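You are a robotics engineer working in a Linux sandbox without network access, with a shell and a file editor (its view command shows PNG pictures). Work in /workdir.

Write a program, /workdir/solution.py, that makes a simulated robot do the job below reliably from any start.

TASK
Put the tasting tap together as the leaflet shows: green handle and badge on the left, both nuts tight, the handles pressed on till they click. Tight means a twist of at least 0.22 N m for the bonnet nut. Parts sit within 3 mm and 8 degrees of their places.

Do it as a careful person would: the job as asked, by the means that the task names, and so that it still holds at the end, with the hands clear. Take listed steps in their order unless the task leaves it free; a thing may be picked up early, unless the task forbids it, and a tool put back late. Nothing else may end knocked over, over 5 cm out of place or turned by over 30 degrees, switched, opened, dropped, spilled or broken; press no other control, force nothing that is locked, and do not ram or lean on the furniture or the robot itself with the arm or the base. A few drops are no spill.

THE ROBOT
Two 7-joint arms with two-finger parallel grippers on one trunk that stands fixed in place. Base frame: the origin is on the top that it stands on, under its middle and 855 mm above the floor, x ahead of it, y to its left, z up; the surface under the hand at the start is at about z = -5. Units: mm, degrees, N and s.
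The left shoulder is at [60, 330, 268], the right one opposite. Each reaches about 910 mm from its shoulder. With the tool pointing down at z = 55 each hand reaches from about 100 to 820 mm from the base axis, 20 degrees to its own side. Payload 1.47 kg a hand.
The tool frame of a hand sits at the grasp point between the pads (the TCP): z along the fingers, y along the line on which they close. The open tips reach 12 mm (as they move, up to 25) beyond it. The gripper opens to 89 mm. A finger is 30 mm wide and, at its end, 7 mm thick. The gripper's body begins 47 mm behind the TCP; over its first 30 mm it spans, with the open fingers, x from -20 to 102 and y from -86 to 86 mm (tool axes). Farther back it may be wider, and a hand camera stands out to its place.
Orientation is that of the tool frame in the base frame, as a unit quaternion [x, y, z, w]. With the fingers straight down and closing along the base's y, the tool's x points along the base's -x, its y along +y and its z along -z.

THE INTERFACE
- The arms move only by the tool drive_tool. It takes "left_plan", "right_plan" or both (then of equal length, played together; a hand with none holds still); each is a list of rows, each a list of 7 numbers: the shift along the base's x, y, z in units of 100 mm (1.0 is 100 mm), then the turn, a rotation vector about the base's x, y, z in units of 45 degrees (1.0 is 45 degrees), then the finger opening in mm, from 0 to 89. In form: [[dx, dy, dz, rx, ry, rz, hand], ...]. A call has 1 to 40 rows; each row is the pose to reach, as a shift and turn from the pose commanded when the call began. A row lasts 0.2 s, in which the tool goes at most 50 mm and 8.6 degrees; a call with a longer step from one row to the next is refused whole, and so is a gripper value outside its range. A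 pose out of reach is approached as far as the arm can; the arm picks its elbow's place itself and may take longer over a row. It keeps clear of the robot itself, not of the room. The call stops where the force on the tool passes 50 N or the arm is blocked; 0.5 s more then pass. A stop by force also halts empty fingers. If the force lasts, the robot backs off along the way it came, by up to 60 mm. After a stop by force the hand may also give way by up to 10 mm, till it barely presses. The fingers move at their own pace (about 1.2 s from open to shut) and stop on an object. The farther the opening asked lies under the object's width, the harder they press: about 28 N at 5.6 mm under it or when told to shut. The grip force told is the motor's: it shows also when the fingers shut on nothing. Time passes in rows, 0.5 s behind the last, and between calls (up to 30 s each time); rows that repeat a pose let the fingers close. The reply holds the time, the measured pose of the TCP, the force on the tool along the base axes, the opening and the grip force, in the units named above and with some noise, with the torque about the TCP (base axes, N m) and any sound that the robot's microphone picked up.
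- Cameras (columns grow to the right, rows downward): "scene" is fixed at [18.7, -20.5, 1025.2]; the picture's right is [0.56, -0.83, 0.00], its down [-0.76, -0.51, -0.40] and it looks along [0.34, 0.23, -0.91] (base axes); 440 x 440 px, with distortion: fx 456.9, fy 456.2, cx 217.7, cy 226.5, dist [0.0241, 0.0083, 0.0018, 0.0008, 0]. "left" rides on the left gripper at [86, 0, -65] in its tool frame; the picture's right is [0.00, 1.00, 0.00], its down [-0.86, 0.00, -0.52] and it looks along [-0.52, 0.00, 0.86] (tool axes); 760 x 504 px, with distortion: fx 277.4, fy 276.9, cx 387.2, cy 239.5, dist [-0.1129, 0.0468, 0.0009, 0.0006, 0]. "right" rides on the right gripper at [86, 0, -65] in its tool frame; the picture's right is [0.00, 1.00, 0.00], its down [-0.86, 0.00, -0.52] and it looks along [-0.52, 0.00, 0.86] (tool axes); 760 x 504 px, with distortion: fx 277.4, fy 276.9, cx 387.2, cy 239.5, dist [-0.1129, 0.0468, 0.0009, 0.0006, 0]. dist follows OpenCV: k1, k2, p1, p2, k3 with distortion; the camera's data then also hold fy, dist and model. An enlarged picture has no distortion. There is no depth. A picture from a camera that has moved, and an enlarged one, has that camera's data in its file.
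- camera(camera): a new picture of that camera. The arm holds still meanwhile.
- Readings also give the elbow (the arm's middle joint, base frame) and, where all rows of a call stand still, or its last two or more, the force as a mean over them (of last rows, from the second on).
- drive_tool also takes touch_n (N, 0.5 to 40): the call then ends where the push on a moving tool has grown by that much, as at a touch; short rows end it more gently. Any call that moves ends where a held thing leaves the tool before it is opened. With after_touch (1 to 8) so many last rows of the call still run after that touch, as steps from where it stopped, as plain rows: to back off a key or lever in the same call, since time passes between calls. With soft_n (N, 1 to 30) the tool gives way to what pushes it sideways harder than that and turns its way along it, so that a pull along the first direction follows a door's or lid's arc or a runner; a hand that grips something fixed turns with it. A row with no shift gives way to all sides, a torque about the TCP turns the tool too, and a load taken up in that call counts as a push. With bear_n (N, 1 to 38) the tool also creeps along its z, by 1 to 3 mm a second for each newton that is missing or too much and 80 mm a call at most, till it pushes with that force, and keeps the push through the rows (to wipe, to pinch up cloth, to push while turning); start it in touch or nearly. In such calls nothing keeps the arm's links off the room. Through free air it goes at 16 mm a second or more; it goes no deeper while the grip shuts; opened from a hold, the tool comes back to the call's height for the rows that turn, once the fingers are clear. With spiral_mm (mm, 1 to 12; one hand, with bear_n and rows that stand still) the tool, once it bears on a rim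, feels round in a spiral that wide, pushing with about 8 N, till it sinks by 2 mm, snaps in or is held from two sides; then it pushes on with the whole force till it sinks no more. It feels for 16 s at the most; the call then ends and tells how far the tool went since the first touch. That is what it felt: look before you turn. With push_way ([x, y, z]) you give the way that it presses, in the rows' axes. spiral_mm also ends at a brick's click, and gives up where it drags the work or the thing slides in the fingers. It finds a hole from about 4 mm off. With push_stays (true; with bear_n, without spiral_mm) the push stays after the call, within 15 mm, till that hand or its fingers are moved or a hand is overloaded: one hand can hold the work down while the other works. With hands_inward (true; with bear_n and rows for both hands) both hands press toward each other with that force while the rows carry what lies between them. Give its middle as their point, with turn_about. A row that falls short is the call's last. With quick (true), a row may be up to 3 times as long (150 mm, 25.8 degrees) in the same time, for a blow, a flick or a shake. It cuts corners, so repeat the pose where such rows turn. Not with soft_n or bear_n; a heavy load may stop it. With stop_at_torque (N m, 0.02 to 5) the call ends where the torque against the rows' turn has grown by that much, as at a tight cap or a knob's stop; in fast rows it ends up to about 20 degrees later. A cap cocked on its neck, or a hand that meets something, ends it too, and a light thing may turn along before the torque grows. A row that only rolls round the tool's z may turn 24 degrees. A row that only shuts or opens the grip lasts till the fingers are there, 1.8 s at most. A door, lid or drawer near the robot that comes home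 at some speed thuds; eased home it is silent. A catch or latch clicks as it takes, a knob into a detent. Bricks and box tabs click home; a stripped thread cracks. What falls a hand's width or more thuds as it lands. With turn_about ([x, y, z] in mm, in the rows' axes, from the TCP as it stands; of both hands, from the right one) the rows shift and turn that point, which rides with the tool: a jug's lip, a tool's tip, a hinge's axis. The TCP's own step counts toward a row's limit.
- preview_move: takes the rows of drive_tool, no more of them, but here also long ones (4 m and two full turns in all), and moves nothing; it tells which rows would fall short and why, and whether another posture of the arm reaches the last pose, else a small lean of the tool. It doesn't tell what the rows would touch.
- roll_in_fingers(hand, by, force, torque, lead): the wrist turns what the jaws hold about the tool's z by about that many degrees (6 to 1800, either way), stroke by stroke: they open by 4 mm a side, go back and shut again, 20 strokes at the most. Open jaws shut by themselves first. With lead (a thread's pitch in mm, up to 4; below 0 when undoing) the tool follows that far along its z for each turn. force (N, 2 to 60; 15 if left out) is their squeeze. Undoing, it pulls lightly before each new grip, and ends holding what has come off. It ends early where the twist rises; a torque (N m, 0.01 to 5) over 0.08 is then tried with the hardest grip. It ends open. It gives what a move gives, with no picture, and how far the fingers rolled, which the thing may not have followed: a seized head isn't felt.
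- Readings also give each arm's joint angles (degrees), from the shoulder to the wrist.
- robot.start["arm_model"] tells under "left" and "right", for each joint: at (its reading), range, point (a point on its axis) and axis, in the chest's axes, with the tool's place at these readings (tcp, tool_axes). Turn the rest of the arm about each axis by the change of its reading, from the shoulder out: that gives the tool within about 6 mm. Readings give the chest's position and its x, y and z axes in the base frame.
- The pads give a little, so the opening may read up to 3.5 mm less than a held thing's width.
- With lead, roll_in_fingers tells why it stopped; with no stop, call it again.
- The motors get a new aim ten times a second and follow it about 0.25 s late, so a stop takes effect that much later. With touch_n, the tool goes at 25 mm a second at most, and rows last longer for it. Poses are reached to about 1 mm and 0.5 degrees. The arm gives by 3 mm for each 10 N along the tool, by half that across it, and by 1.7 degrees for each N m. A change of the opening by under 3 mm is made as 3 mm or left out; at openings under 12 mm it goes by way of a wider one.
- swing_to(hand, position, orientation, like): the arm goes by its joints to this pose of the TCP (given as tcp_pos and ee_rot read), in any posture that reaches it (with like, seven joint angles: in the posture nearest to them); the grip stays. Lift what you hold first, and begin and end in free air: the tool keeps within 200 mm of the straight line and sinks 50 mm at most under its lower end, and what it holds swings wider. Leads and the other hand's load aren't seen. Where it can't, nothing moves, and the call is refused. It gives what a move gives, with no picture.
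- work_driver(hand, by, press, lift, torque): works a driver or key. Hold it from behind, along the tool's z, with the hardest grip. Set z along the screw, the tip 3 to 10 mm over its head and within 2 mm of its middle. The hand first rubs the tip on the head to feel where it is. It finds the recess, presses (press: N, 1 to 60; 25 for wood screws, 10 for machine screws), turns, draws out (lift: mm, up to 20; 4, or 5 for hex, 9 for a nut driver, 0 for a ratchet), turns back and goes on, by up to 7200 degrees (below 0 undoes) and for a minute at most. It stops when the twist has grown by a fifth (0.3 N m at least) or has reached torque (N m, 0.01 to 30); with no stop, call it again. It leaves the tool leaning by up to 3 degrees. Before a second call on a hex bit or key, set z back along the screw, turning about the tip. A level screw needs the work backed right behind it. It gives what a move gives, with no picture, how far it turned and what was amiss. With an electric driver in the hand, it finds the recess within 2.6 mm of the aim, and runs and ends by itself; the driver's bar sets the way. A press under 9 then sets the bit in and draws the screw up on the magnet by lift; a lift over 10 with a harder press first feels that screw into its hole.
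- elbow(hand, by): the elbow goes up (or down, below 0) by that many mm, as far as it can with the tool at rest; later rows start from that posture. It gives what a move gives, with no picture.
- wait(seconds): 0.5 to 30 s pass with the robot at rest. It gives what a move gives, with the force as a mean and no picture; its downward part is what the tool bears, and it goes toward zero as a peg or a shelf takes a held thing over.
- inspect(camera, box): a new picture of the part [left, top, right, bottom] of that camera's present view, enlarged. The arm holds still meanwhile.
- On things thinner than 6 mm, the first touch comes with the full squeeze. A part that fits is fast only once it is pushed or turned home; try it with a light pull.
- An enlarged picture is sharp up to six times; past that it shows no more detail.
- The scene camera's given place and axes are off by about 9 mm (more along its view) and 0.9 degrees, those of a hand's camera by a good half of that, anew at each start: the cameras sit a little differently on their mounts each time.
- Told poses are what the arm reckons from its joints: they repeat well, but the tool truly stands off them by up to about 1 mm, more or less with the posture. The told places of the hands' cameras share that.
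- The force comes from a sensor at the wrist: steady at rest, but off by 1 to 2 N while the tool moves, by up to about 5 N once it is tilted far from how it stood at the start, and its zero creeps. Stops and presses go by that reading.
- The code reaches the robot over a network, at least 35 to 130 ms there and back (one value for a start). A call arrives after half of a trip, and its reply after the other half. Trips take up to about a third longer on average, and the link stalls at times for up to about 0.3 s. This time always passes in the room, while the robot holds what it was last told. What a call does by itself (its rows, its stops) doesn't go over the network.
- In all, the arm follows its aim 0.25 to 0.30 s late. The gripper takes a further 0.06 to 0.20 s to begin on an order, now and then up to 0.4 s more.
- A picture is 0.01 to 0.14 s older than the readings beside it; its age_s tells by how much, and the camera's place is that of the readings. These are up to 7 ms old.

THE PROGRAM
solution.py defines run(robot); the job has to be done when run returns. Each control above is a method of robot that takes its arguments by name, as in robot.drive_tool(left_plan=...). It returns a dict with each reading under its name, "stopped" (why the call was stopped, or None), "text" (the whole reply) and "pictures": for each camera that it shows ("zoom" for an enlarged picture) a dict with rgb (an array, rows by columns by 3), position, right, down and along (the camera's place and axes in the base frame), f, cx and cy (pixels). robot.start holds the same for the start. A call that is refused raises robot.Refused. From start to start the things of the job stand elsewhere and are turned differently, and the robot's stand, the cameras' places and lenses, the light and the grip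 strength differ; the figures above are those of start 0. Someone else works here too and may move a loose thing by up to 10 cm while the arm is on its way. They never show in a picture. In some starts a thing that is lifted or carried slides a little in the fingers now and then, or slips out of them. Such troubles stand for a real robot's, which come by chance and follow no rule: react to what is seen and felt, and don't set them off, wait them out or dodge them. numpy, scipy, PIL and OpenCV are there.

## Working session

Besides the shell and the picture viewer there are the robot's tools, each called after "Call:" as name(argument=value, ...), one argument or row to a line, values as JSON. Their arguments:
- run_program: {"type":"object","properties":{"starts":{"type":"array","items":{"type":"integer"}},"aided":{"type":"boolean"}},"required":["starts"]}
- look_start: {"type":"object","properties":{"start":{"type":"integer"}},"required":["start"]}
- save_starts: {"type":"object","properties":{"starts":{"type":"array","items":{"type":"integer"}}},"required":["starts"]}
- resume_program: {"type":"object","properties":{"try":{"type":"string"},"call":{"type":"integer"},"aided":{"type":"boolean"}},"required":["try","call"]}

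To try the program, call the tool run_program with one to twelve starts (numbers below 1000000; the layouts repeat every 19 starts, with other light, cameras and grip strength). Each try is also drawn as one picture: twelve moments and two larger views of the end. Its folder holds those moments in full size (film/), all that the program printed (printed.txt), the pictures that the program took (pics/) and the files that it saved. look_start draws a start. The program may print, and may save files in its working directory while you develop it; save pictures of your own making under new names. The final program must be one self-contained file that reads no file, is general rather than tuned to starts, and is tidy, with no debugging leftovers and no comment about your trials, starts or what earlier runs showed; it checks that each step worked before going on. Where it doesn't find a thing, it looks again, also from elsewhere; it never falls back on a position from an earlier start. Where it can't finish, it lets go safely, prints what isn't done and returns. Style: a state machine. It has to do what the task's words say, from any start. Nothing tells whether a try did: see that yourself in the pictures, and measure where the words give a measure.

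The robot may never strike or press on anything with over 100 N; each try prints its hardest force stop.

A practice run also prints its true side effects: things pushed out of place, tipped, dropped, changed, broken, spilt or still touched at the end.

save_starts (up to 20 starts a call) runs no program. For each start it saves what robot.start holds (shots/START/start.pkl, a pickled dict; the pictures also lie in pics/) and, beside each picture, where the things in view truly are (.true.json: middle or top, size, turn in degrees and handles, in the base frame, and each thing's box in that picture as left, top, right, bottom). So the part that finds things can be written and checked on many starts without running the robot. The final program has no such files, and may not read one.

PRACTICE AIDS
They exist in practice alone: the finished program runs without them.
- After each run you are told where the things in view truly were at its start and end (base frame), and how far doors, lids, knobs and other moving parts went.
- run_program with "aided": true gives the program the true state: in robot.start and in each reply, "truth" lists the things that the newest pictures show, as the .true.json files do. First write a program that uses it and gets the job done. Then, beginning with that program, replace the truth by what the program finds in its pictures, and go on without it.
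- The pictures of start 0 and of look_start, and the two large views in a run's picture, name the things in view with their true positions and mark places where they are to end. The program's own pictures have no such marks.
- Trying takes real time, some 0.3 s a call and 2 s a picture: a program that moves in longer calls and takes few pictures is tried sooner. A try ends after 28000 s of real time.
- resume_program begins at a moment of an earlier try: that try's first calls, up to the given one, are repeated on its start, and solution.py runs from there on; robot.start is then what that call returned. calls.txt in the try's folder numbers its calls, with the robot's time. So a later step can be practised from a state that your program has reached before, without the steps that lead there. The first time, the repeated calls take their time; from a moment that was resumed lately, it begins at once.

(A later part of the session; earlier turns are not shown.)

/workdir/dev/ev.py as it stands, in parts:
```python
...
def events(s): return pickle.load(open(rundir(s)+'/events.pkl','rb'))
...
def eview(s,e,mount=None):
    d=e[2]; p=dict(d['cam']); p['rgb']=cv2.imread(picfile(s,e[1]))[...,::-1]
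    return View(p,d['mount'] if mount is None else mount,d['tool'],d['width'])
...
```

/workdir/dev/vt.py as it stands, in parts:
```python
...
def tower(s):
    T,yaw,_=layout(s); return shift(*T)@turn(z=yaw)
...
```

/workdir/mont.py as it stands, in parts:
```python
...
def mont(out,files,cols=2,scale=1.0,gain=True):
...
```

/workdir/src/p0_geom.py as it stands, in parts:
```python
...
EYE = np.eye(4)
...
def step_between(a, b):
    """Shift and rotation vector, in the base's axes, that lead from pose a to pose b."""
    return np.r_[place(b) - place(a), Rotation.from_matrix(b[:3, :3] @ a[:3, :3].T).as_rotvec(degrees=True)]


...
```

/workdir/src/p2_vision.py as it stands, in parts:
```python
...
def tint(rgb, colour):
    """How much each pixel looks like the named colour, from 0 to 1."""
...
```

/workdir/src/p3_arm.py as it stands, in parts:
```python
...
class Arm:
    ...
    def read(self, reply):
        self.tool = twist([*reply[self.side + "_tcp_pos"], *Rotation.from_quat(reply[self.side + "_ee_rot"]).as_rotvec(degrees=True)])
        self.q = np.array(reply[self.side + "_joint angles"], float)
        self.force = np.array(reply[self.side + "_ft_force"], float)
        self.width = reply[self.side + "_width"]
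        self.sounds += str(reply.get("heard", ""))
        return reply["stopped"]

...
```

Call:
run_program(
  starts=[20,21,22,26,27,29,30,31,34,37],
  aided=true,
)

```text
start 20: the program ran to its end; ended at 74 s after 51 calls; force stops 0; side effects: none; picture: runs/019_start20/film.png
truly, at the start (base frame, mm): drip grid middle [394.0, 409.0, 20.0], turned -80.0 degrees; tap lever middle [286.0, 446.0, 42.0], turned -80.0 degrees; seal ring middle [202.0, 431.0, 20.0], turned -80.0 degrees; tap badge middle [478.0, -64.0, 37.0], turned -80.0 degrees; tap lever middle [301.0, 357.0, 42.0], turned -80.0 degrees; seal ring middle [218.0, 342.0, 20.0], turned -80.0 degrees; tap badge middle [463.0, 20.0, 37.0], turned -80.0 degrees; bonnet nut middle [305.0, -10.0, 15.0], turned -102.0 degrees; tap handle middle [373.0, -108.0, 17.0], turned 27.0 degrees; bonnet nut middle [284.0, -171.0, 15.0], turned -122.0 degrees; tap handle middle [364.0, 2.0, 47.0], turned -80.0 degrees; tap tower middle [344.0, 172.0, 107.0], turned -80.0 degrees; crown cap middle [455.0, -287.0, 269.0], turned -66.0 degrees; crown cap middle [550.0, -262.0, 269.0], turned -42.0 degrees; tap leaflet middle [580.0, 397.0, 129.0], turned -78.0 degrees; blue work board middle [340.0, 171.0, 13.0], turned -80.0 degrees
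truly, at the end (base frame, mm): drip grid middle [394.0, 409.0, 20.0], turned -80.0 degrees; tap lever middle [286.0, 446.0, 42.0], turned -80.0 degrees; seal ring middle [202.0, 431.0, 20.0], turned -80.0 degrees; tap badge middle [478.0, -64.0, 37.0], turned -80.0 degrees; tap lever middle [301.0, 357.0, 42.0], turned -80.0 degrees; seal ring middle [218.0, 342.0, 20.0], turned -80.0 degrees; tap badge middle [463.0, 20.0, 37.0], turned -80.0 degrees; bonnet nut middle [305.0, -10.0, 15.0], turned -102.0 degrees; tap handle middle [373.0, -108.0, 17.0], turned 27.0 degrees; bonnet nut middle [284.0, -171.0, 15.0], turned -122.0 degrees; tap handle middle [364.0, 2.0, 47.0], turned -80.0 degrees; beer bottle middle [455.0, -287.0, 133.0], turned -66.0 degrees; beer bottle middle [550.0, -262.0, 133.0], turned -42.0 degrees; tap tower middle [344.0, 172.0, 107.0], turned -80.0 degrees; right curtain middle [53.0, 732.0, 355.0], slid to 644.6 (shut 0.0, open 806.0); tap leaflet middle [580.0, 397.0, 129.0], turned -78.0 degrees
truly, parts that move: right curtain slides from 0 (shut) to 806 (open) mm: 644.6 at the start, 644.6 to 644.6 on the way, 644.6 at the end

start 21: the program ran to its end; ended at 76 s after 55 calls; force stops 0; side effects: none; picture: runs/019_start21/film.png
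truly, at the start (base frame, mm): drip grid middle [432.0, 264.0, 14.0], turned -89.0 degrees; tap lever middle [332.0, 318.0, 37.0], turned -89.0 degrees; seal ring middle [247.0, 317.0, 14.0], turned -89.0 degrees; tap badge middle [437.0, -216.0, 31.0], turned -89.0 degrees; tap lever middle [333.0, 228.0, 37.0], turned -89.0 degrees; seal ring middle [248.0, 227.0, 14.0], turned -89.0 degrees; tap badge middle [436.0, -131.0, 31.0], turned -89.0 degrees; bonnet nut middle [271.0, -111.0, 9.0], turned 122.0 degrees; tap handle middle [379.0, -207.0, 11.0], turned 34.0 degrees; bonnet nut middle [266.0, -314.0, 6.0], turned -176.0 degrees; tap handle middle [372.0, -119.0, 11.0], turned -23.0 degrees; tap tower middle [345.0, 38.0, 101.0], turned -89.0 degrees; blue work board middle [340.0, 38.0, 8.0], turned -89.0 degrees; crown cap middle [378.0, -432.0, 264.0], turned -75.0 degrees; crown cap middle [476.0, -423.0, 264.0], turned -51.0 degrees; tap leaflet middle [597.0, 226.0, 123.0], turned -89.0 degrees
truly, at the end (base frame, mm): drip grid middle [432.0, 264.0, 14.0], turned -89.0 degrees; tap lever middle [332.0, 318.0, 37.0], turned -89.0 degrees; seal ring middle [247.0, 317.0, 14.0], turned -89.0 degrees; tap badge middle [437.0, -216.0, 31.0], turned -89.0 degrees; tap lever middle [333.0, 228.0, 37.0], turned -89.0 degrees; seal ring middle [248.0, 227.0, 14.0], turned -89.0 degrees; tap badge middle [436.0, -131.0, 31.0], turned -89.0 degrees; bonnet nut middle [271.0, -111.0, 9.0], turned 122.0 degrees; tap handle middle [379.0, -207.0, 11.0], turned 34.0 degrees; bonnet nut middle [266.0, -314.0, 6.0], turned -176.0 degrees; tap handle middle [372.0, -119.0, 11.0], turned -23.0 degrees; crown cap middle [378.0, -432.0, 264.0], turned -75.0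 degrees; crown cap middle [476.0, -423.0, 264.0], turned -51.0 degrees; crown cap middle [408.0, -566.0, 264.0], turned -97.0 degrees; crown cap middle [500.0, -543.0, 264.0], turned -111.0 degrees; crown cap middle [582.0, -492.0, 264.0], turned -77.0 degrees
truly, parts that move: ring pull turns from 0 (shut) to 85 (open) degrees: -0 at the start, -0 to -0 on the way, -0 at the end; right curtain slides from 0 (shut) to 806 (open) mm: 644.6 at the start, 644.6 to 644.6 on the way, 644.6 at the end

start 22: the program ran to its end; ended at 69 s after 48 calls; force stops 0; side effects: none; picture: runs/019_start22/film.png
truly, at the start (base frame, mm): drip grid middle [402.0, 347.0, 22.0], turned -77.0 degrees; tap lever middle [293.0, 379.0, 44.0], turned -77.0 degrees; seal ring middle [210.0, 360.0, 22.0], turned -77.0 degrees; tap badge middle [508.0, -121.0, 39.0], turned -77.0 degrees; tap lever middle [312.0, 291.0, 44.0], turned -77.0 degrees; seal ring middle [230.0, 272.0, 22.0], turned -77.0 degrees; tap badge middle [490.0, -38.0, 39.0], turned -77.0 degrees; bonnet nut middle [299.0, -81.0, 17.0], turned -77.0 degrees; tap handle middle [414.0, -178.0, 18.0], turned -89.0 degrees; bonnet nut middle [344.0, -178.0, 17.0], turned 102.0 degrees; tap handle middle [392.0, -60.0, 49.0], turned -77.0 degrees; tap tower middle [364.0, 108.0, 109.0], turned -77.0 degrees; crown cap middle [590.0, -316.0, 271.0], turned -39.0 degrees; crown cap middle [496.0, -345.0, 271.0], turned -63.0 degrees; blue work board middle [359.0, 107.0, 15.0], turned -77.0 degrees; beer bottle middle [590.0, -316.0, 135.0], turned -39.0 degrees
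truly, at the end (base frame, mm): drip grid middle [402.0, 347.0, 22.0], turned -77.0 degrees; tap lever middle [293.0, 379.0, 44.0], turned -77.0 degrees; seal ring middle [210.0, 360.0, 22.0], turned -77.0 degrees; tap badge middle [508.0, -121.0, 39.0], turned -77.0 degrees; tap lever middle [312.0, 291.0, 44.0], turned -77.0 degrees; seal ring middle [230.0, 272.0, 22.0], turned -77.0 degrees; tap badge middle [490.0, -38.0, 39.0], turned -77.0 degrees; bonnet nut middle [299.0, -81.0, 17.0], turned -77.0 degrees; tap handle middle [414.0, -178.0, 18.0], turned -89.0 degrees; bonnet nut middle [344.0, -178.0, 17.0], turned 102.0 degrees; tap handle middle [392.0, -60.0, 49.0], turned -77.0 degrees; crown cap middle [496.0, -345.0, 271.0], turned -63.0 degrees; crown cap middle [590.0, -316.0, 271.0], turned -39.0 degrees; crown cap middle [553.0, -470.0, 271.0], turned -85.0 degrees; crown cap middle [639.0, -428.0, 271.0], turned -99.0 degrees; crown cap middle [708.0, -361.0, 271.0], turned -65.0 degrees
truly, parts that move: ring pull turns from 0 (shut) to 85 (open) degrees: -0 at the start, -0 to -0 on the way, -0 at the end; right curtain slides from 0 (shut) to 806 (open) mm: 644.6 at the start, 644.6 to 644.6 on the way, 644.6 at the end

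start 26: the program ran to its end; ended at 75 s after 60 calls; force stops 0; side effects: none; picture: runs/019_start26/film.png
truly, at the start (base frame, mm): drip grid middle [381.0, 452.0, 14.0], turned -81.0 degrees; tap lever middle [273.0, 490.0, 37.0], turned -81.0 degrees; seal ring middle [190.0, 476.0, 14.0], turned -81.0 degrees; tap badge middle [459.0, -22.0, 31.0], turned -81.0 degrees; tap lever middle [288.0, 401.0, 37.0], turned -81.0 degrees; seal ring middle [204.0, 387.0, 14.0], turned -81.0 degrees; tap badge middle [445.0, 62.0, 31.0], turned -81.0 degrees; bonnet nut middle [273.0, 60.0, 9.0], turned 39.0 degrees; tap handle middle [357.0, -61.0, 11.0], turned 62.0 degrees; bonnet nut middle [295.0, -94.0, 9.0], turned -84.0 degrees; tap handle middle [365.0, 72.0, 11.0], turned -167.0 degrees; crown cap middle [433.0, -245.0, 264.0], turned -67.0 degrees; crown cap middle [482.0, -373.0, 264.0], turned -89.0 degrees; ring pull middle [330.0, -314.0, 154.0], turned to -0.0 degrees (shut 0.0, open 85.0); ring pull middle [324.0, -413.0, 154.0], turned to -0.0 degrees (shut 0.0, open 85.0); crown cap middle [528.0, -221.0, 264.0], turned -43.0 degrees
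truly, at the end (base frame, mm): drip grid middle [381.0, 452.0, 14.0], turned -81.0 degrees; tap lever middle [273.0, 490.0, 37.0], turned -81.0 degrees; seal ring middle [190.0, 476.0, 14.0], turned -81.0 degrees; tap badge middle [459.0, -22.0, 31.0], turned -81.0 degrees; tap lever middle [288.0, 401.0, 37.0], turned -81.0 degrees; seal ring middle [204.0, 387.0, 14.0], turned -81.0 degrees; tap badge middle [445.0, 62.0, 31.0], turned -81.0 degrees; bonnet nut middle [273.0, 60.0, 9.0], turned 39.0 degrees; tap handle middle [357.0, -61.0, 11.0], turned 62.0 degrees; bonnet nut middle [295.0, -94.0, 9.0], turned -84.0 degrees; tap handle middle [365.0, 72.0, 11.0], turned -167.0 degrees; crown cap middle [433.0, -245.0, 264.0], turned -67.0 degrees; crown cap middle [528.0, -221.0, 264.0], turned -43.0 degrees; ring pull middle [330.0, -314.0, 154.0], turned to -0.0 degrees (shut 0.0, open 85.0); beer bottle middle [433.0, -245.0, 128.0], turned -67.0 degrees; beer bottle middle [528.0, -221.0, 128.0], turned -43.0 degrees
truly, parts that move: ring pull turns from 0 (shut) to 85 (open) degrees: -0 at the start, -0 to -0 on the way, -0 at the end; ring pull turns from 0 (shut) to 85 (open) degrees: -0 at the start, -0 to -0 on the way, -0 at the end; ring pull turns from 0 (shut) to 85 (open) degrees: -0 at the start, -0 to -0 on the way, -0 at the end; right curtain slides from 0 (shut) to 806 (open) mm: 644.6 at the start, 644.6 to 644.6 on the way, 644.6 at the end

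start 27: the program ran to its end; ended at 70 s after 54 calls; force stops 0; side effects: none; picture: runs/019_start27/film.png
truly, at the start (base frame, mm): drip grid middle [514.0, 245.0, 15.0], turned -96.0 degrees; tap lever middle [419.0, 309.0, 37.0], turned -96.0 degrees; seal ring middle [335.0, 318.0, 15.0], turned -96.0 degrees; tap badge middle [467.0, -233.0, 32.0], turned -96.0 degrees; tap lever middle [411.0, 220.0, 37.0], turned -96.0 degrees; seal ring middle [326.0, 228.0, 15.0], turned -96.0 degrees; tap badge middle [475.0, -148.0, 32.0], turned -96.0 degrees; bonnet nut middle [299.0, -125.0, 10.0], turned 69.0 degrees; tap handle middle [392.0, -244.0, 12.0], turned 89.0 degrees; bonnet nut middle [296.0, -237.0, 10.0], turned -18.0 degrees; tap handle middle [408.0, -141.0, 12.0], turned 111.0 degrees; tap tower middle [402.0, 30.0, 102.0], turned -96.0 degrees; crown cap middle [384.0, -442.0, 264.0], turned -82.0 degrees; crown cap middle [482.0, -443.0, 264.0], turned -58.0 degrees; tap leaflet middle [681.0, 165.0, 124.0], turned -98.0 degrees; blue work board middle [397.0, 30.0, 8.0], turned -96.0 degrees
truly, at the end (base frame, mm): drip grid middle [514.0, 245.0, 15.0], turned -96.0 degrees; tap lever middle [419.0, 309.0, 37.0], turned -96.0 degrees; seal ring middle [335.0, 318.0, 15.0], turned -96.0 degrees; tap badge middle [467.0, -233.0, 32.0], turned -96.0 degrees; tap lever middle [411.0, 220.0, 37.0], turned -96.0 degrees; seal ring middle [326.0, 228.0, 15.0], turned -96.0 degrees; tap badge middle [475.0, -148.0, 32.0], turned -96.0 degrees; bonnet nut middle [299.0, -125.0, 10.0], turned 69.0 degrees; tap handle middle [392.0, -244.0, 12.0], turned 89.0 degrees; bonnet nut middle [296.0, -237.0, 10.0], turned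 -18.0 degrees; tap handle middle [408.0, -141.0, 12.0], turned 111.0 degrees; crown cap middle [384.0, -442.0, 264.0], turned -82.0 degrees; crown cap middle [482.0, -443.0, 264.0], turned -58.0 degrees; crown cap middle [399.0, -578.0, 264.0], turned -104.0 degrees; crown cap middle [493.0, -565.0, 264.0], turned -118.0 degrees; crown cap middle [580.0, -524.0, 264.0], turned -84.0 degrees
truly, parts that move: right curtain slides from 0 (shut) to 806 (open) mm: 644.6 at the start, 644.6 to 644.6 on the way, 644.6 at the end

start 29: the program ran to its end; ended at 69 s after 48 calls; force stops 0; side effects: none; picture: runs/019_start29/film.png
truly, at the start (base frame, mm): drip grid middle [494.0, 320.0, 23.0], turned -90.0 degrees; tap lever middle [394.0, 376.0, 46.0], turned -90.0 degrees; seal ring middle [309.0, 376.0, 23.0], turned -90.0 degrees; tap badge middle [492.0, -160.0, 41.0], turned -90.0 degrees; tap lever middle [394.0, 286.0, 46.0], turned -90.0 degrees; seal ring middle [309.0, 286.0, 23.0], turned -90.0 degrees; tap badge middle [492.0, -75.0, 41.0], turned -90.0 degrees; bonnet nut middle [293.0, -58.0, 18.0], turned 81.0 degrees; tap handle middle [387.0, -184.0, 20.0], turned -56.0 degrees; bonnet nut middle [289.0, -175.0, 18.0], turned -104.0 degrees; tap handle middle [372.0, -53.0, 20.0], turned 95.0 degrees; tap tower middle [403.0, 96.0, 110.0], turned -90.0 degrees; crown cap middle [527.0, -368.0, 273.0], turned -52.0 degrees; crown cap middle [429.0, -375.0, 273.0], turned -76.0 degrees; blue work board middle [398.0, 96.0, 17.0], turned -90.0 degrees; right curtain middle [217.0, 700.0, 358.0], slid to 644.6 (shut 0.0, open 806.0)
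truly, at the end (base frame, mm): drip grid middle [494.0, 320.0, 23.0], turned -90.0 degrees; tap lever middle [394.0, 376.0, 46.0], turned -90.0 degrees; seal ring middle [309.0, 376.0, 23.0], turned -90.0 degrees; tap badge middle [492.0, -160.0, 41.0], turned -90.0 degrees; tap lever middle [394.0, 286.0, 46.0], turned -90.0 degrees; seal ring middle [309.0, 286.0, 23.0], turned -90.0 degrees; tap badge middle [492.0, -75.0, 41.0], turned -90.0 degrees; bonnet nut middle [293.0, -58.0, 18.0], turned 81.0 degrees; tap handle middle [387.0, -184.0, 20.0], turned -56.0 degrees; bonnet nut middle [289.0, -175.0, 18.0], turned -104.0 degrees; tap handle middle [372.0, -53.0, 20.0], turned 95.0 degrees; crown cap middle [527.0, -368.0, 273.0], turned -52.0 degrees; beer bottle middle [429.0, -375.0, 137.0], turned -76.0 degrees; beer bottle middle [527.0, -368.0, 137.0], turned -52.0 degrees; tap tower middle [403.0, 96.0, 110.0], turned -90.0 degrees; right curtain middle [217.0, 700.0, 358.0], slid to 644.6 (shut 0.0, open 806.0)
truly, parts that move: right curtain slides from 0 (shut) to 806 (open) mm: 644.6 at the start, 644.6 to 644.6 on the way, 644.6 at the end; ring pull turns from 0 (shut) to 85 (open) degrees: -0 at the start, -0 to -0 on the way, -0 at the end

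start 30: the program ran to its end; ended at 71 s after 48 calls; force stops 0; side effects: none; picture: runs/019_start30/film.png
truly, at the start (base frame, mm): drip grid middle [442.0, 321.0, 14.0], turned -83.0 degrees; tap lever middle [336.0, 364.0, 37.0], turned -83.0 degrees; seal ring middle [252.0, 354.0, 14.0], turned -83.0 degrees; tap badge middle [499.0, -156.0, 32.0], turned -83.0 degrees; tap lever middle [347.0, 274.0, 37.0], turned -83.0 degrees; seal ring middle [263.0, 264.0, 14.0], turned -83.0 degrees; tap badge middle [489.0, -71.0, 32.0], turned -83.0 degrees; bonnet nut middle [295.0, -94.0, 9.0], turned -83.0 degrees; tap handle middle [480.0, -262.0, 8.0], turned -23.0 degrees; bonnet nut middle [382.0, -224.0, 9.0], turned -40.0 degrees; tap handle middle [390.0, -83.0, 41.0], turned -83.0 degrees; crown cap middle [560.0, -358.0, 264.0], turned -45.0 degrees; crown cap middle [464.0, -377.0, 264.0], turned -69.0 degrees; tap tower middle [380.0, 87.0, 101.0], turned -83.0 degrees; tap leaflet middle [622.0, 285.0, 123.0], turned -85.0 degrees; crown cap middle [673.0, -415.0, 264.0], turned -71.0 degrees
truly, at the end (base frame, mm): drip grid middle [442.0, 321.0, 14.0], turned -83.0 degrees; tap lever middle [336.0, 364.0, 37.0], turned -83.0 degrees; seal ring middle [252.0, 354.0, 14.0], turned -83.0 degrees; tap badge middle [499.0, -156.0, 32.0], turned -83.0 degrees; tap lever middle [347.0, 274.0, 37.0], turned -83.0 degrees; seal ring middle [263.0, 264.0, 14.0], turned -83.0 degrees; tap badge middle [489.0, -71.0, 32.0], turned -83.0 degrees; bonnet nut middle [295.0, -94.0, 9.0], turned -83.0 degrees; tap handle middle [480.0, -262.0, 8.0], turned -23.0 degrees; bonnet nut middle [382.0, -224.0, 9.0], turned -40.0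 degrees; tap handle middle [390.0, -83.0, 41.0], turned -83.0 degrees; crown cap middle [464.0, -377.0, 264.0], turned -69.0 degrees; crown cap middle [560.0, -358.0, 264.0], turned -45.0 degrees; crown cap middle [508.0, -507.0, 264.0], turned -91.0 degrees; crown cap middle [597.0, -474.0, 264.0], turned -105.0 degrees; crown cap middle [673.0, -415.0, 264.0], turned -71.0 degrees
truly, parts that move: right curtain slides from 0 (shut) to 806 (open) mm: 644.6 at the start, 644.6 to 644.6 on the way, 644.6 at the end

start 31: the program ran to its end; ended at 69 s after 48 calls; force stops 0; side effects: none; picture: runs/019_start31/film.png
truly, at the start (base frame, mm): drip grid middle [456.0, 252.0, 17.0], turned -97.0 degrees; tap lever middle [364.0, 319.0, 40.0], turned -97.0 degrees; seal ring middle [279.0, 330.0, 17.0], turned -97.0 degrees; tap badge middle [397.0, -224.0, 34.0], turned -97.0 degrees; tap lever middle [353.0, 230.0, 40.0], turned -97.0 degrees; seal ring middle [268.0, 240.0, 17.0], turned -97.0 degrees; tap badge middle [408.0, -140.0, 34.0], turned -97.0 degrees; bonnet nut middle [214.0, -116.0, 12.0], turned -97.0 degrees; tap handle middle [298.0, -212.0, 44.0], turned -97.0 degrees; bonnet nut middle [263.0, -304.0, 9.0], turned 61.0 degrees; tap handle middle [308.0, -127.0, 44.0], turned -97.0 degrees; tap tower middle [339.0, 40.0, 104.0], turned -97.0 degrees; blue work board middle [334.0, 41.0, 11.0], turned -97.0 degrees; crown cap middle [408.0, -435.0, 266.0], turned -59.0 degrees; crown cap middle [310.0, -431.0, 266.0], turned -83.0 degrees; tap leaflet middle [627.0, 188.0, 126.0], turned -99.0 degrees
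truly, at the end (base frame, mm): drip grid middle [456.0, 252.0, 17.0], turned -97.0 degrees; tap lever middle [364.0, 319.0, 40.0], turned -97.0 degrees; seal ring middle [279.0, 330.0, 17.0], turned -97.0 degrees; tap badge middle [397.0, -224.0, 34.0], turned -97.0 degrees; tap lever middle [353.0, 230.0, 40.0], turned -97.0 degrees; seal ring middle [268.0, 240.0, 17.0], turned -97.0 degrees; tap badge middle [408.0, -140.0, 34.0], turned -97.0 degrees; bonnet nut middle [214.0, -116.0, 12.0], turned -97.0 degrees; tap handle middle [298.0, -212.0, 44.0], turned -97.0 degrees; bonnet nut middle [263.0, -304.0, 9.0], turned 61.0 degrees; tap handle middle [308.0, -127.0, 44.0], turned -97.0 degrees; crown cap middle [310.0, -431.0, 266.0], turned -83.0 degrees; crown cap middle [408.0, -435.0, 266.0], turned -59.0 degrees; crown cap middle [321.0, -568.0, 266.0], turned -105.0 degrees; crown cap middle [416.0, -557.0, 266.0], turned -119.0 degrees; crown cap middle [504.0, -518.0, 266.0], turned -85.0 degrees
truly, parts that move: right curtain slides from 0 (shut) to 806 (open) mm: 644.6 at the start, 644.6 to 644.6 on the way, 644.6 at the end

start 34: the program ran to its end; ended at 74 s after 54 calls; force stops 0; side effects: none; picture: runs/019_start34/film.png
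truly, at the start (base frame, mm): drip grid middle [398.0, 325.0, 17.0], turned -85.0 degrees; tap lever middle [293.0, 370.0, 40.0], turned -85.0 degrees; seal ring middle [208.0, 362.0, 17.0], turned -85.0 degrees; tap badge middle [443.0, -153.0, 34.0], turned -85.0 degrees; tap lever middle [301.0, 281.0, 40.0], turned -85.0 degrees; seal ring middle [217.0, 273.0, 17.0], turned -85.0 degrees; tap badge middle [435.0, -68.0, 34.0], turned -85.0 degrees; bonnet nut middle [280.0, -64.0, 12.0], turned 151.0 degrees; tap handle middle [431.0, -313.0, 5.0], turned 102.0 degrees; bonnet nut middle [278.0, -226.0, 12.0], turned -69.0 degrees; tap handle middle [349.0, -64.0, 14.0], turned -74.0 degrees; crown cap middle [402.0, -374.0, 267.0], turned -71.0 degrees; crown cap middle [498.0, -356.0, 267.0], turned -47.0 degrees; tap tower middle [329.0, 93.0, 104.0], turned -85.0 degrees; tap leaflet middle [584.0, 304.0, 126.0], turned -84.0 degrees; blue work board middle [324.0, 92.0, 11.0], turned -85.0 degrees
truly, at the end (base frame, mm): drip grid middle [398.0, 325.0, 17.0], turned -85.0 degrees; tap lever middle [293.0, 370.0, 40.0], turned -85.0 degrees; seal ring middle [208.0, 362.0, 17.0], turned -85.0 degrees; tap badge middle [443.0, -153.0, 34.0], turned -85.0 degrees; tap lever middle [301.0, 281.0, 40.0], turned -85.0 degrees; seal ring middle [217.0, 273.0, 17.0], turned -85.0 degrees; tap badge middle [435.0, -68.0, 34.0], turned -85.0 degrees; bonnet nut middle [280.0, -64.0, 12.0], turned 151.0 degrees; tap handle middle [431.0, -313.0, 5.0], turned 102.0 degrees; bonnet nut middle [278.0, -226.0, 12.0], turned -69.0 degrees; tap handle middle [349.0, -64.0, 14.0], turned -74.0 degrees; beer bottle middle [402.0, -374.0, 131.0], turned -71.0 degrees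; beer bottle middle [498.0, -356.0, 131.0], turned -47.0 degrees; tap tower middle [329.0, 93.0, 104.0], turned -85.0 degrees; right curtain middle [85.0, 675.0, 352.0], slid to 644.6 (shut 0.0, open 806.0); tap leaflet middle [584.0, 304.0, 126.0], turned -84.0 degrees
truly, parts that move: right curtain slides from 0 (shut) to 806 (open) mm: 644.6 at the start, 644.6 to 644.6 on the way, 644.6 at the end

start 37: the program ran to its end; ended at 74 s after 49 calls; force stops 0; side effects: none; picture: runs/019_start37/film.png
truly, at the start (base frame, mm): drip grid middle [389.0, 407.0, 21.0], turned -79.0 degrees; tap lever middle [280.0, 441.0, 43.0], turned -79.0 degrees; seal ring middle [196.0, 425.0, 21.0], turned -79.0 degrees; tap badge middle [482.0, -64.0, 38.0], turned -79.0 degrees; tap lever middle [297.0, 353.0, 43.0], turned -79.0 degrees; seal ring middle [214.0, 337.0, 21.0], turned -79.0 degrees; tap badge middle [465.0, 19.0, 38.0], turned -79.0 degrees; bonnet nut middle [311.0, -13.0, 16.0], turned -8.0 degrees; tap handle middle [471.0, -136.0, 17.0], turned -136.0 degrees; bonnet nut middle [338.0, -175.0, 16.0], turned 63.0 degrees; tap handle middle [367.0, 0.0, 48.0], turned -79.0 degrees; tap leaflet middle [558.0, 400.0, 129.0], turned -79.0 degrees; tap tower middle [344.0, 169.0, 108.0], turned -79.0 degrees; crown cap middle [464.0, -288.0, 270.0], turned -65.0 degrees; crown cap middle [558.0, -261.0, 270.0], turned -41.0 degrees; blue work board middle [339.0, 168.0, 14.0], turned -79.0 degrees
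truly, at the end (base frame, mm): drip grid middle [389.0, 407.0, 21.0], turned -79.0 degrees; tap lever middle [280.0, 441.0, 43.0], turned -79.0 degrees; seal ring middle [196.0, 425.0, 21.0], turned -79.0 degrees; tap badge middle [482.0, -64.0, 38.0], turned -79.0 degrees; tap lever middle [297.0, 353.0, 43.0], turned -79.0 degrees; seal ring middle [214.0, 337.0, 21.0], turned -79.0 degrees; tap badge middle [465.0, 19.0, 38.0], turned -79.0 degrees; bonnet nut middle [311.0, -13.0, 16.0], turned -8.0 degrees; tap handle middle [471.0, -136.0, 17.0], turned -136.0 degrees; bonnet nut middle [338.0, -175.0, 16.0], turned 63.0 degrees; tap handle middle [367.0, 0.0, 48.0], turned -79.0 degrees; ring pull middle [364.0, -360.0, 160.0], turned to -0.0 degrees (shut 0.0, open 85.0); beer bottle middle [464.0, -288.0, 134.0], turned -65.0 degrees; beer bottle middle [558.0, -261.0, 134.0], turned -41.0 degrees; tap leaflet middle [558.0, 400.0, 129.0], turned -79.0 degrees; tap tower middle [344.0, 169.0, 108.0], turned -79.0 degrees
truly, parts that move: ring pull turns from 0 (shut) to 85 (open) degrees: -0 at the start, -0 to -0 on the way, -0 at the end; right curtain slides from 0 (shut) to 806 (open) mm: 644.6 at the start, 644.6 to 644.6 on the way, 644.6 at the end
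```

```bash
cd /workdir; grep -h -E "END|TROUBLE|leant|REFUSED" runs/019_*/log.txt | cut -c1-120 | tr '\n' ' '; python - <<'E'
exec(open('/workdir/dev/ev.py').read())
print()
for s in (20,21,22,26,27,29,30,31,34,37):
    E=events(s); end=E[-1][2]
    print(s,*[f"{h[0]} {step_between(tower(s),end[h]['tower'])[[0,1,2,5]]} m{step_between(EYE,end[h]['mount']).round(1)}" for h in end])
E
sed -n '/STATE find/,$p' runs/019_start34/log.txt | grep fit | cut -c1-130
```

```text
[51 68s] END real 92 cpu 11 [55 68s] END real 103 cpu 12 [48 62s] END real 89 cpu 11 [60 66s] END real 106 cpu 13 [54 61s] END real 89 cpu 12 [48 62s] END real 91 cpu 11 [48 64s] END real 87 cpu 11 [48 61s] END real 87 cpu 11 [54 64s] END real 96 cpu 12 [49 67s] END real 89 cpu 11 
20 r [ 0.55 -0.   -0.1   0.09] m[ 1.1 -5.   2.9  0.4 -0.1  0.1] l [ 0.18  0.01 -0.11  0.12] m[-2.8 -3.1  2.5 -0.  -0.   0.1]
21 r [-0.18  0.57  0.43  0.19] m[ 1.8  4.1 -0.6 -0.2 -0.   0.2] l [-0.52  0.63  0.08  0.13] m[ 2.  -2.6 -6.9  0.4 -0.1 -0.1]
22 r [-0.31 -0.    0.51  0.  ] m[-1.7  0.2  1.4 -0.3 -0.  -0.3] l [ 0.11 -0.11 -1.09 -0.01] m[ 1.8  4.3 16.4 -0.9 -0.4 -0.5]
26 r [ 1.52 -0.38 -0.13 -0.31] m[-2.9  5.4 -4.6  0.1  0.1 -0.1] l [-0.71  0.09  0.34 -0.21] m[ 3.8  2.7  3.1 -0.6 -0.5 -0.5]
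27 r [-0.57 -0.95 -0.69 -0.36] m[-0.9  1.7 -4.  -0.4 -0.2 -0.3] l [-0.16 -0.18 -0.12  0.07] m[ 0.7 -0.1  1.   0.1 -0.6 -0.1]
29 r [ 0.27 -0.01  0.08  0.01] m[  1.    0.5 -10.3  -0.2   0.2  -0. ] l [ 0.21  0.44 -0.07  0.17] m[  4.8  -0.7 -12.1  -0.    0.6   0.6]
30 r [ 0.38 -0.62 -0.24 -0.32] m[-4.8  0.4  5.3 -0.   0.2  0.4] l [ 0.1  -0.23  0.72  0.03] m[ 4.6 -1.4 -6.6 -0.2 -0.   0.1]
31 r [ 0.02  0.3   0.29 -0.05] m[-1.4 -2.5  0.9 -0.3 -0.   0.1] l [-0.21  0.29 -0.17 -0.22] m[-1.2 -2.5 -3.1  0.4 -0.2 -0.6]
34 r [-0.33 -0.07  0.53  0.19] m[-0.5 -0.  -2.1 -0.3 -0.1  0.2] l [ 0.23  0.73 -0.09  0.2 ] m[-4.1 -0.4  4.1 -0.4 -0.   0.1]
37 r [ 0.52 -0.15 -0.24  0.03] m[-1.6 -2.3  2.4  0.7 -0.2 -0.3] l [ 0.07 -0.29 -0.31  0.  ] m[ 0.9  1.5 -1.9  0.2 -0.1  0.1]
[38 64s]   fit NUT (-95.1,-320.5,21.8 tilt 96.3@31 x@-149) moved [-1.8 -0.8  4.5] e0.24 c0.92
[38 64s]   fit NUT (-67.6,-306.8,12.6 tilt 80.7@-164 x@-165) moved [ 1.6  1.2 -4.7] e0.26 c0.85
[38 64s]   fit NUT (-83.1,-311.3,14.8 tilt 164.9@151 x@-179) moved [ 0.9  0.7 -5.2] e0.58 c1.00
[38 64s]   fit NUT (-90.3,-297.6,18.1 tilt 101.6@-62 x@112) moved [-6.4  3.6  0.8] e0.28 c0.92
[38 64s]   fit NUT (-82.2,-327.0,15.3 tilt 82.4@89 x@90) moved [-2.2 -3.7 -2. ] e0.25 c0.95
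[38 64s]   fit NUT (-82.6,-311.7,-1.5 tilt 0.6@10 x@0) moved [ 1.4  0.3 -1.5] e0.89 c0.96
[39 64s]   fit NUT (-49.5,-149.1,15.5 tilt 84.1@-167 x@-166) moved [ 3.7 -1.1 -1.8] e0.26 c0.88
[39 64s]   fit NUT (-73.2,-152.9,11.8 tilt 74.8@-0 x@-0) moved [ 2.1 -0.9 -5.5] e0.28 c0.71
[39 64s]   fit NUT (-69.5,-161.3,19.6 tilt 100.1@76 x@-104) moved [-1.5  1.5  2.3] e0.30 c0.75
[39 64s]   fit NUT (-61.1,-141.7,16.7 tilt 91.3@-98 x@82) moved [-1.  -0.5 -0.6] e0.28 c0.83
[39 64s]   fit NUT (-65.5,-150.1,17.0 tilt 179.5@86 x@-180) moved [ 2.5 -6.1 -3. ] e0.59 c0.76
[39 64s]   fit NUT (-65.4,-150.1,-2.6 tilt 0.3@-115 x@0) moved [-1.4  1.9 -2.6] e0.87 c0.83
[40 64s]   fit BADGE_green (88.7,-254.5,-1.2 tilt 0.0@15 x@-0) moved [-1.3  0.5 -1.2] e0.70 c0.94
[40 64s]   fit BADGE_green (89.6,-253.0,-7.9 tilt 0.3@5 x@-0) moved [ 1.6  3.  -7.4] e0.77 c0.94
[41 64s]   fit HANDLE_green (102.4,-401.9,-1.2 tilt 88.3@-165 x@-149) moved [-1.  -4.6 -0.4] e0.81 c0.99
[41 64s]   fit HANDLE_green (54.1,-412.3,-6.9 tilt 17.5@-177 x@-0) moved [14.1 -0.3  1.9] e0.37 c0.95
[41 64s]   fit HANDLE_green (4.2,-429.7,4.2 tilt 94.1@16 x@-163) moved [-0.5  5.   5.1] e0.39 c0.91
[42 64s]   fit BADGE_white (88.6,-169.8,-0.4 tilt 0.3@-70 x@-0) moved [-1.4  0.2 -0.4] e0.78 c1.00
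[43 64s]   fit HANDLE_white (-6.9,-168.5,0.1 tilt 0.4@-165 x@0) moved [3.1 1.5 0.1] e0.19 c0.52
[43 64s]   fit HANDLE_white (3.8,-166.7,-2.7 tilt 5.7@105 x@0) moved [ 3.8 -6.7 -2.9] e0.43 c0.95
[44 64s]   fit HANDLE_white (-193.0,-365.2,-3.7 tilt 84.7@-92 x@-90) moved [ 7.   0.1 -2.9] e0.21 c0.98
[44 64s]   fit HANDLE_white (-191.2,-476.6,-1.1 tilt 87.2@94 x@90) moved [ 8.8  2.  -0.2] e0.25 c0.99
[44 64s]   fit HANDLE_white (-178.8,-425.3,-8.3 tilt 12.7@11 x@-0) moved [-6.8 -1.3  0.5] e0.15 c0.91
[45 64s]   fit HANDLE_white (-193.3,-331.9,-4.3 tilt 83.9@-92 x@-90) moved [ 6.7  1.4 -3.4] e0.27 c1.00
[45 64s]   fit HANDLE_white (-194.9,-442.8,-7.1 tilt 82.4@91 x@83) moved [14.6 -1.  -6.3] e0.21 c1.00
[45 64s]   fit HANDLE_white (-192.0,-400.5,-4.6 tilt 19.4@18 x@-1) moved [-20.   -8.5   4.2] e0.16 c0.99
[46 64s]   fit HANDLE_white (-25.6,-79.8,25.6 tilt 16.7@-156 x@-1) moved [14.4  4.2  1.4] e0.12 c0.18
[46 64s]   fit HANDLE_white (-44.1,-11.5,28.7 tilt 81.3@-105 x@-109) moved [-6.8  1.1 -3.5] e0.14 c0.27
[46 64s]   fit HANDLE_white (-88.6,-101.6,21.9 tilt 77.0@43 x@48) moved [ -5.4   4.3 -10.3] e0.19 c0.23
[47 64s]   fit HANDLE_white (-264.0,-417.2,-8.5 tilt 14.5@-45 x@1) moved [-4.   2.8  0.3] e0.29 c0.97
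[48 64s]   fit HANDLE_white (-282.3,-346.1,-8.7 tilt 10.0@-1 x@0) moved [-10.3   1.9   0.1] e0.30 c0.95
[50 64s]   fit RING (-95.2,188.8,11.1 tilt 0.6@-125 x@0) moved [-0.2 -1.2 -0.9] e0.73 c1.00
[50 64s]   fit RING (-97.4,186.1,2.7 tilt 1.7@-44 x@-0) moved [2.6 2.1 2.7] e0.77 c1.00
[51 64s]   fit RING (-95.3,278.5,10.6 tilt 0.3@162 x@0) moved [-0.3 -1.5 -1.4] e0.75 c1.00
[51 64s]   fit RING (-97.5,277.6,2.2 tilt 1.2@-39 x@-0) moved [2.5 1.6 2.2] e0.83 c1.00
[52 64s]   fit GRID (89.0,224.2,1.5 tilt 1.4@18 x@-0) moved [ 1.  -3.8  1.5] e0.75 c1.00
[53 64s]   fit LEVER (-10.0,188.8,-0.4 tilt 0.4@110 x@0) moved [ 0.  -1.2 -0.4] e0.68 c0.53
[54 64s]   fit LEVER (-10.8,277.5,-0.4 tilt 1.2@63 x@-0) moved [-0.8 -2.5 -0.4] e0.70 c0.93
[54 64s]   fit LEVER (-11.7,275.6,2.8 tilt 3.2@65 x@-0) moved [ 0.3 -4.4  2.6] e0.73 c0.96
```

```bash
cd /workdir && rm -f /tmp/a.png; python - <<'E'
exec(open('/workdir/dev/ev.py').read())
ims=[]
for s in (21,26,27,29,30,34,37,20):
    for e in events(s):
        if e[0]=='snap' and e[2]['tag']=='over' and e[2]['side']==('right' if s!=20 else 'left'):
            v=eview(s,e); im=(np.clip(v.rgb/np.percentile(v.rgb,99.5),0,1)**.7*255).astype(np.uint8)
            m=np.dstack([tint(v.rgb,'white'),tint(v.rgb,'steel'),tint(v.rgb,'blue')])
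            ims+=[im[::-1,::-1].copy(),(m[::-1,::-1]*255).astype(np.uint8)]
mont('/tmp/a.png',ims,4,.55,False)
E
```

```text
(no output)
```

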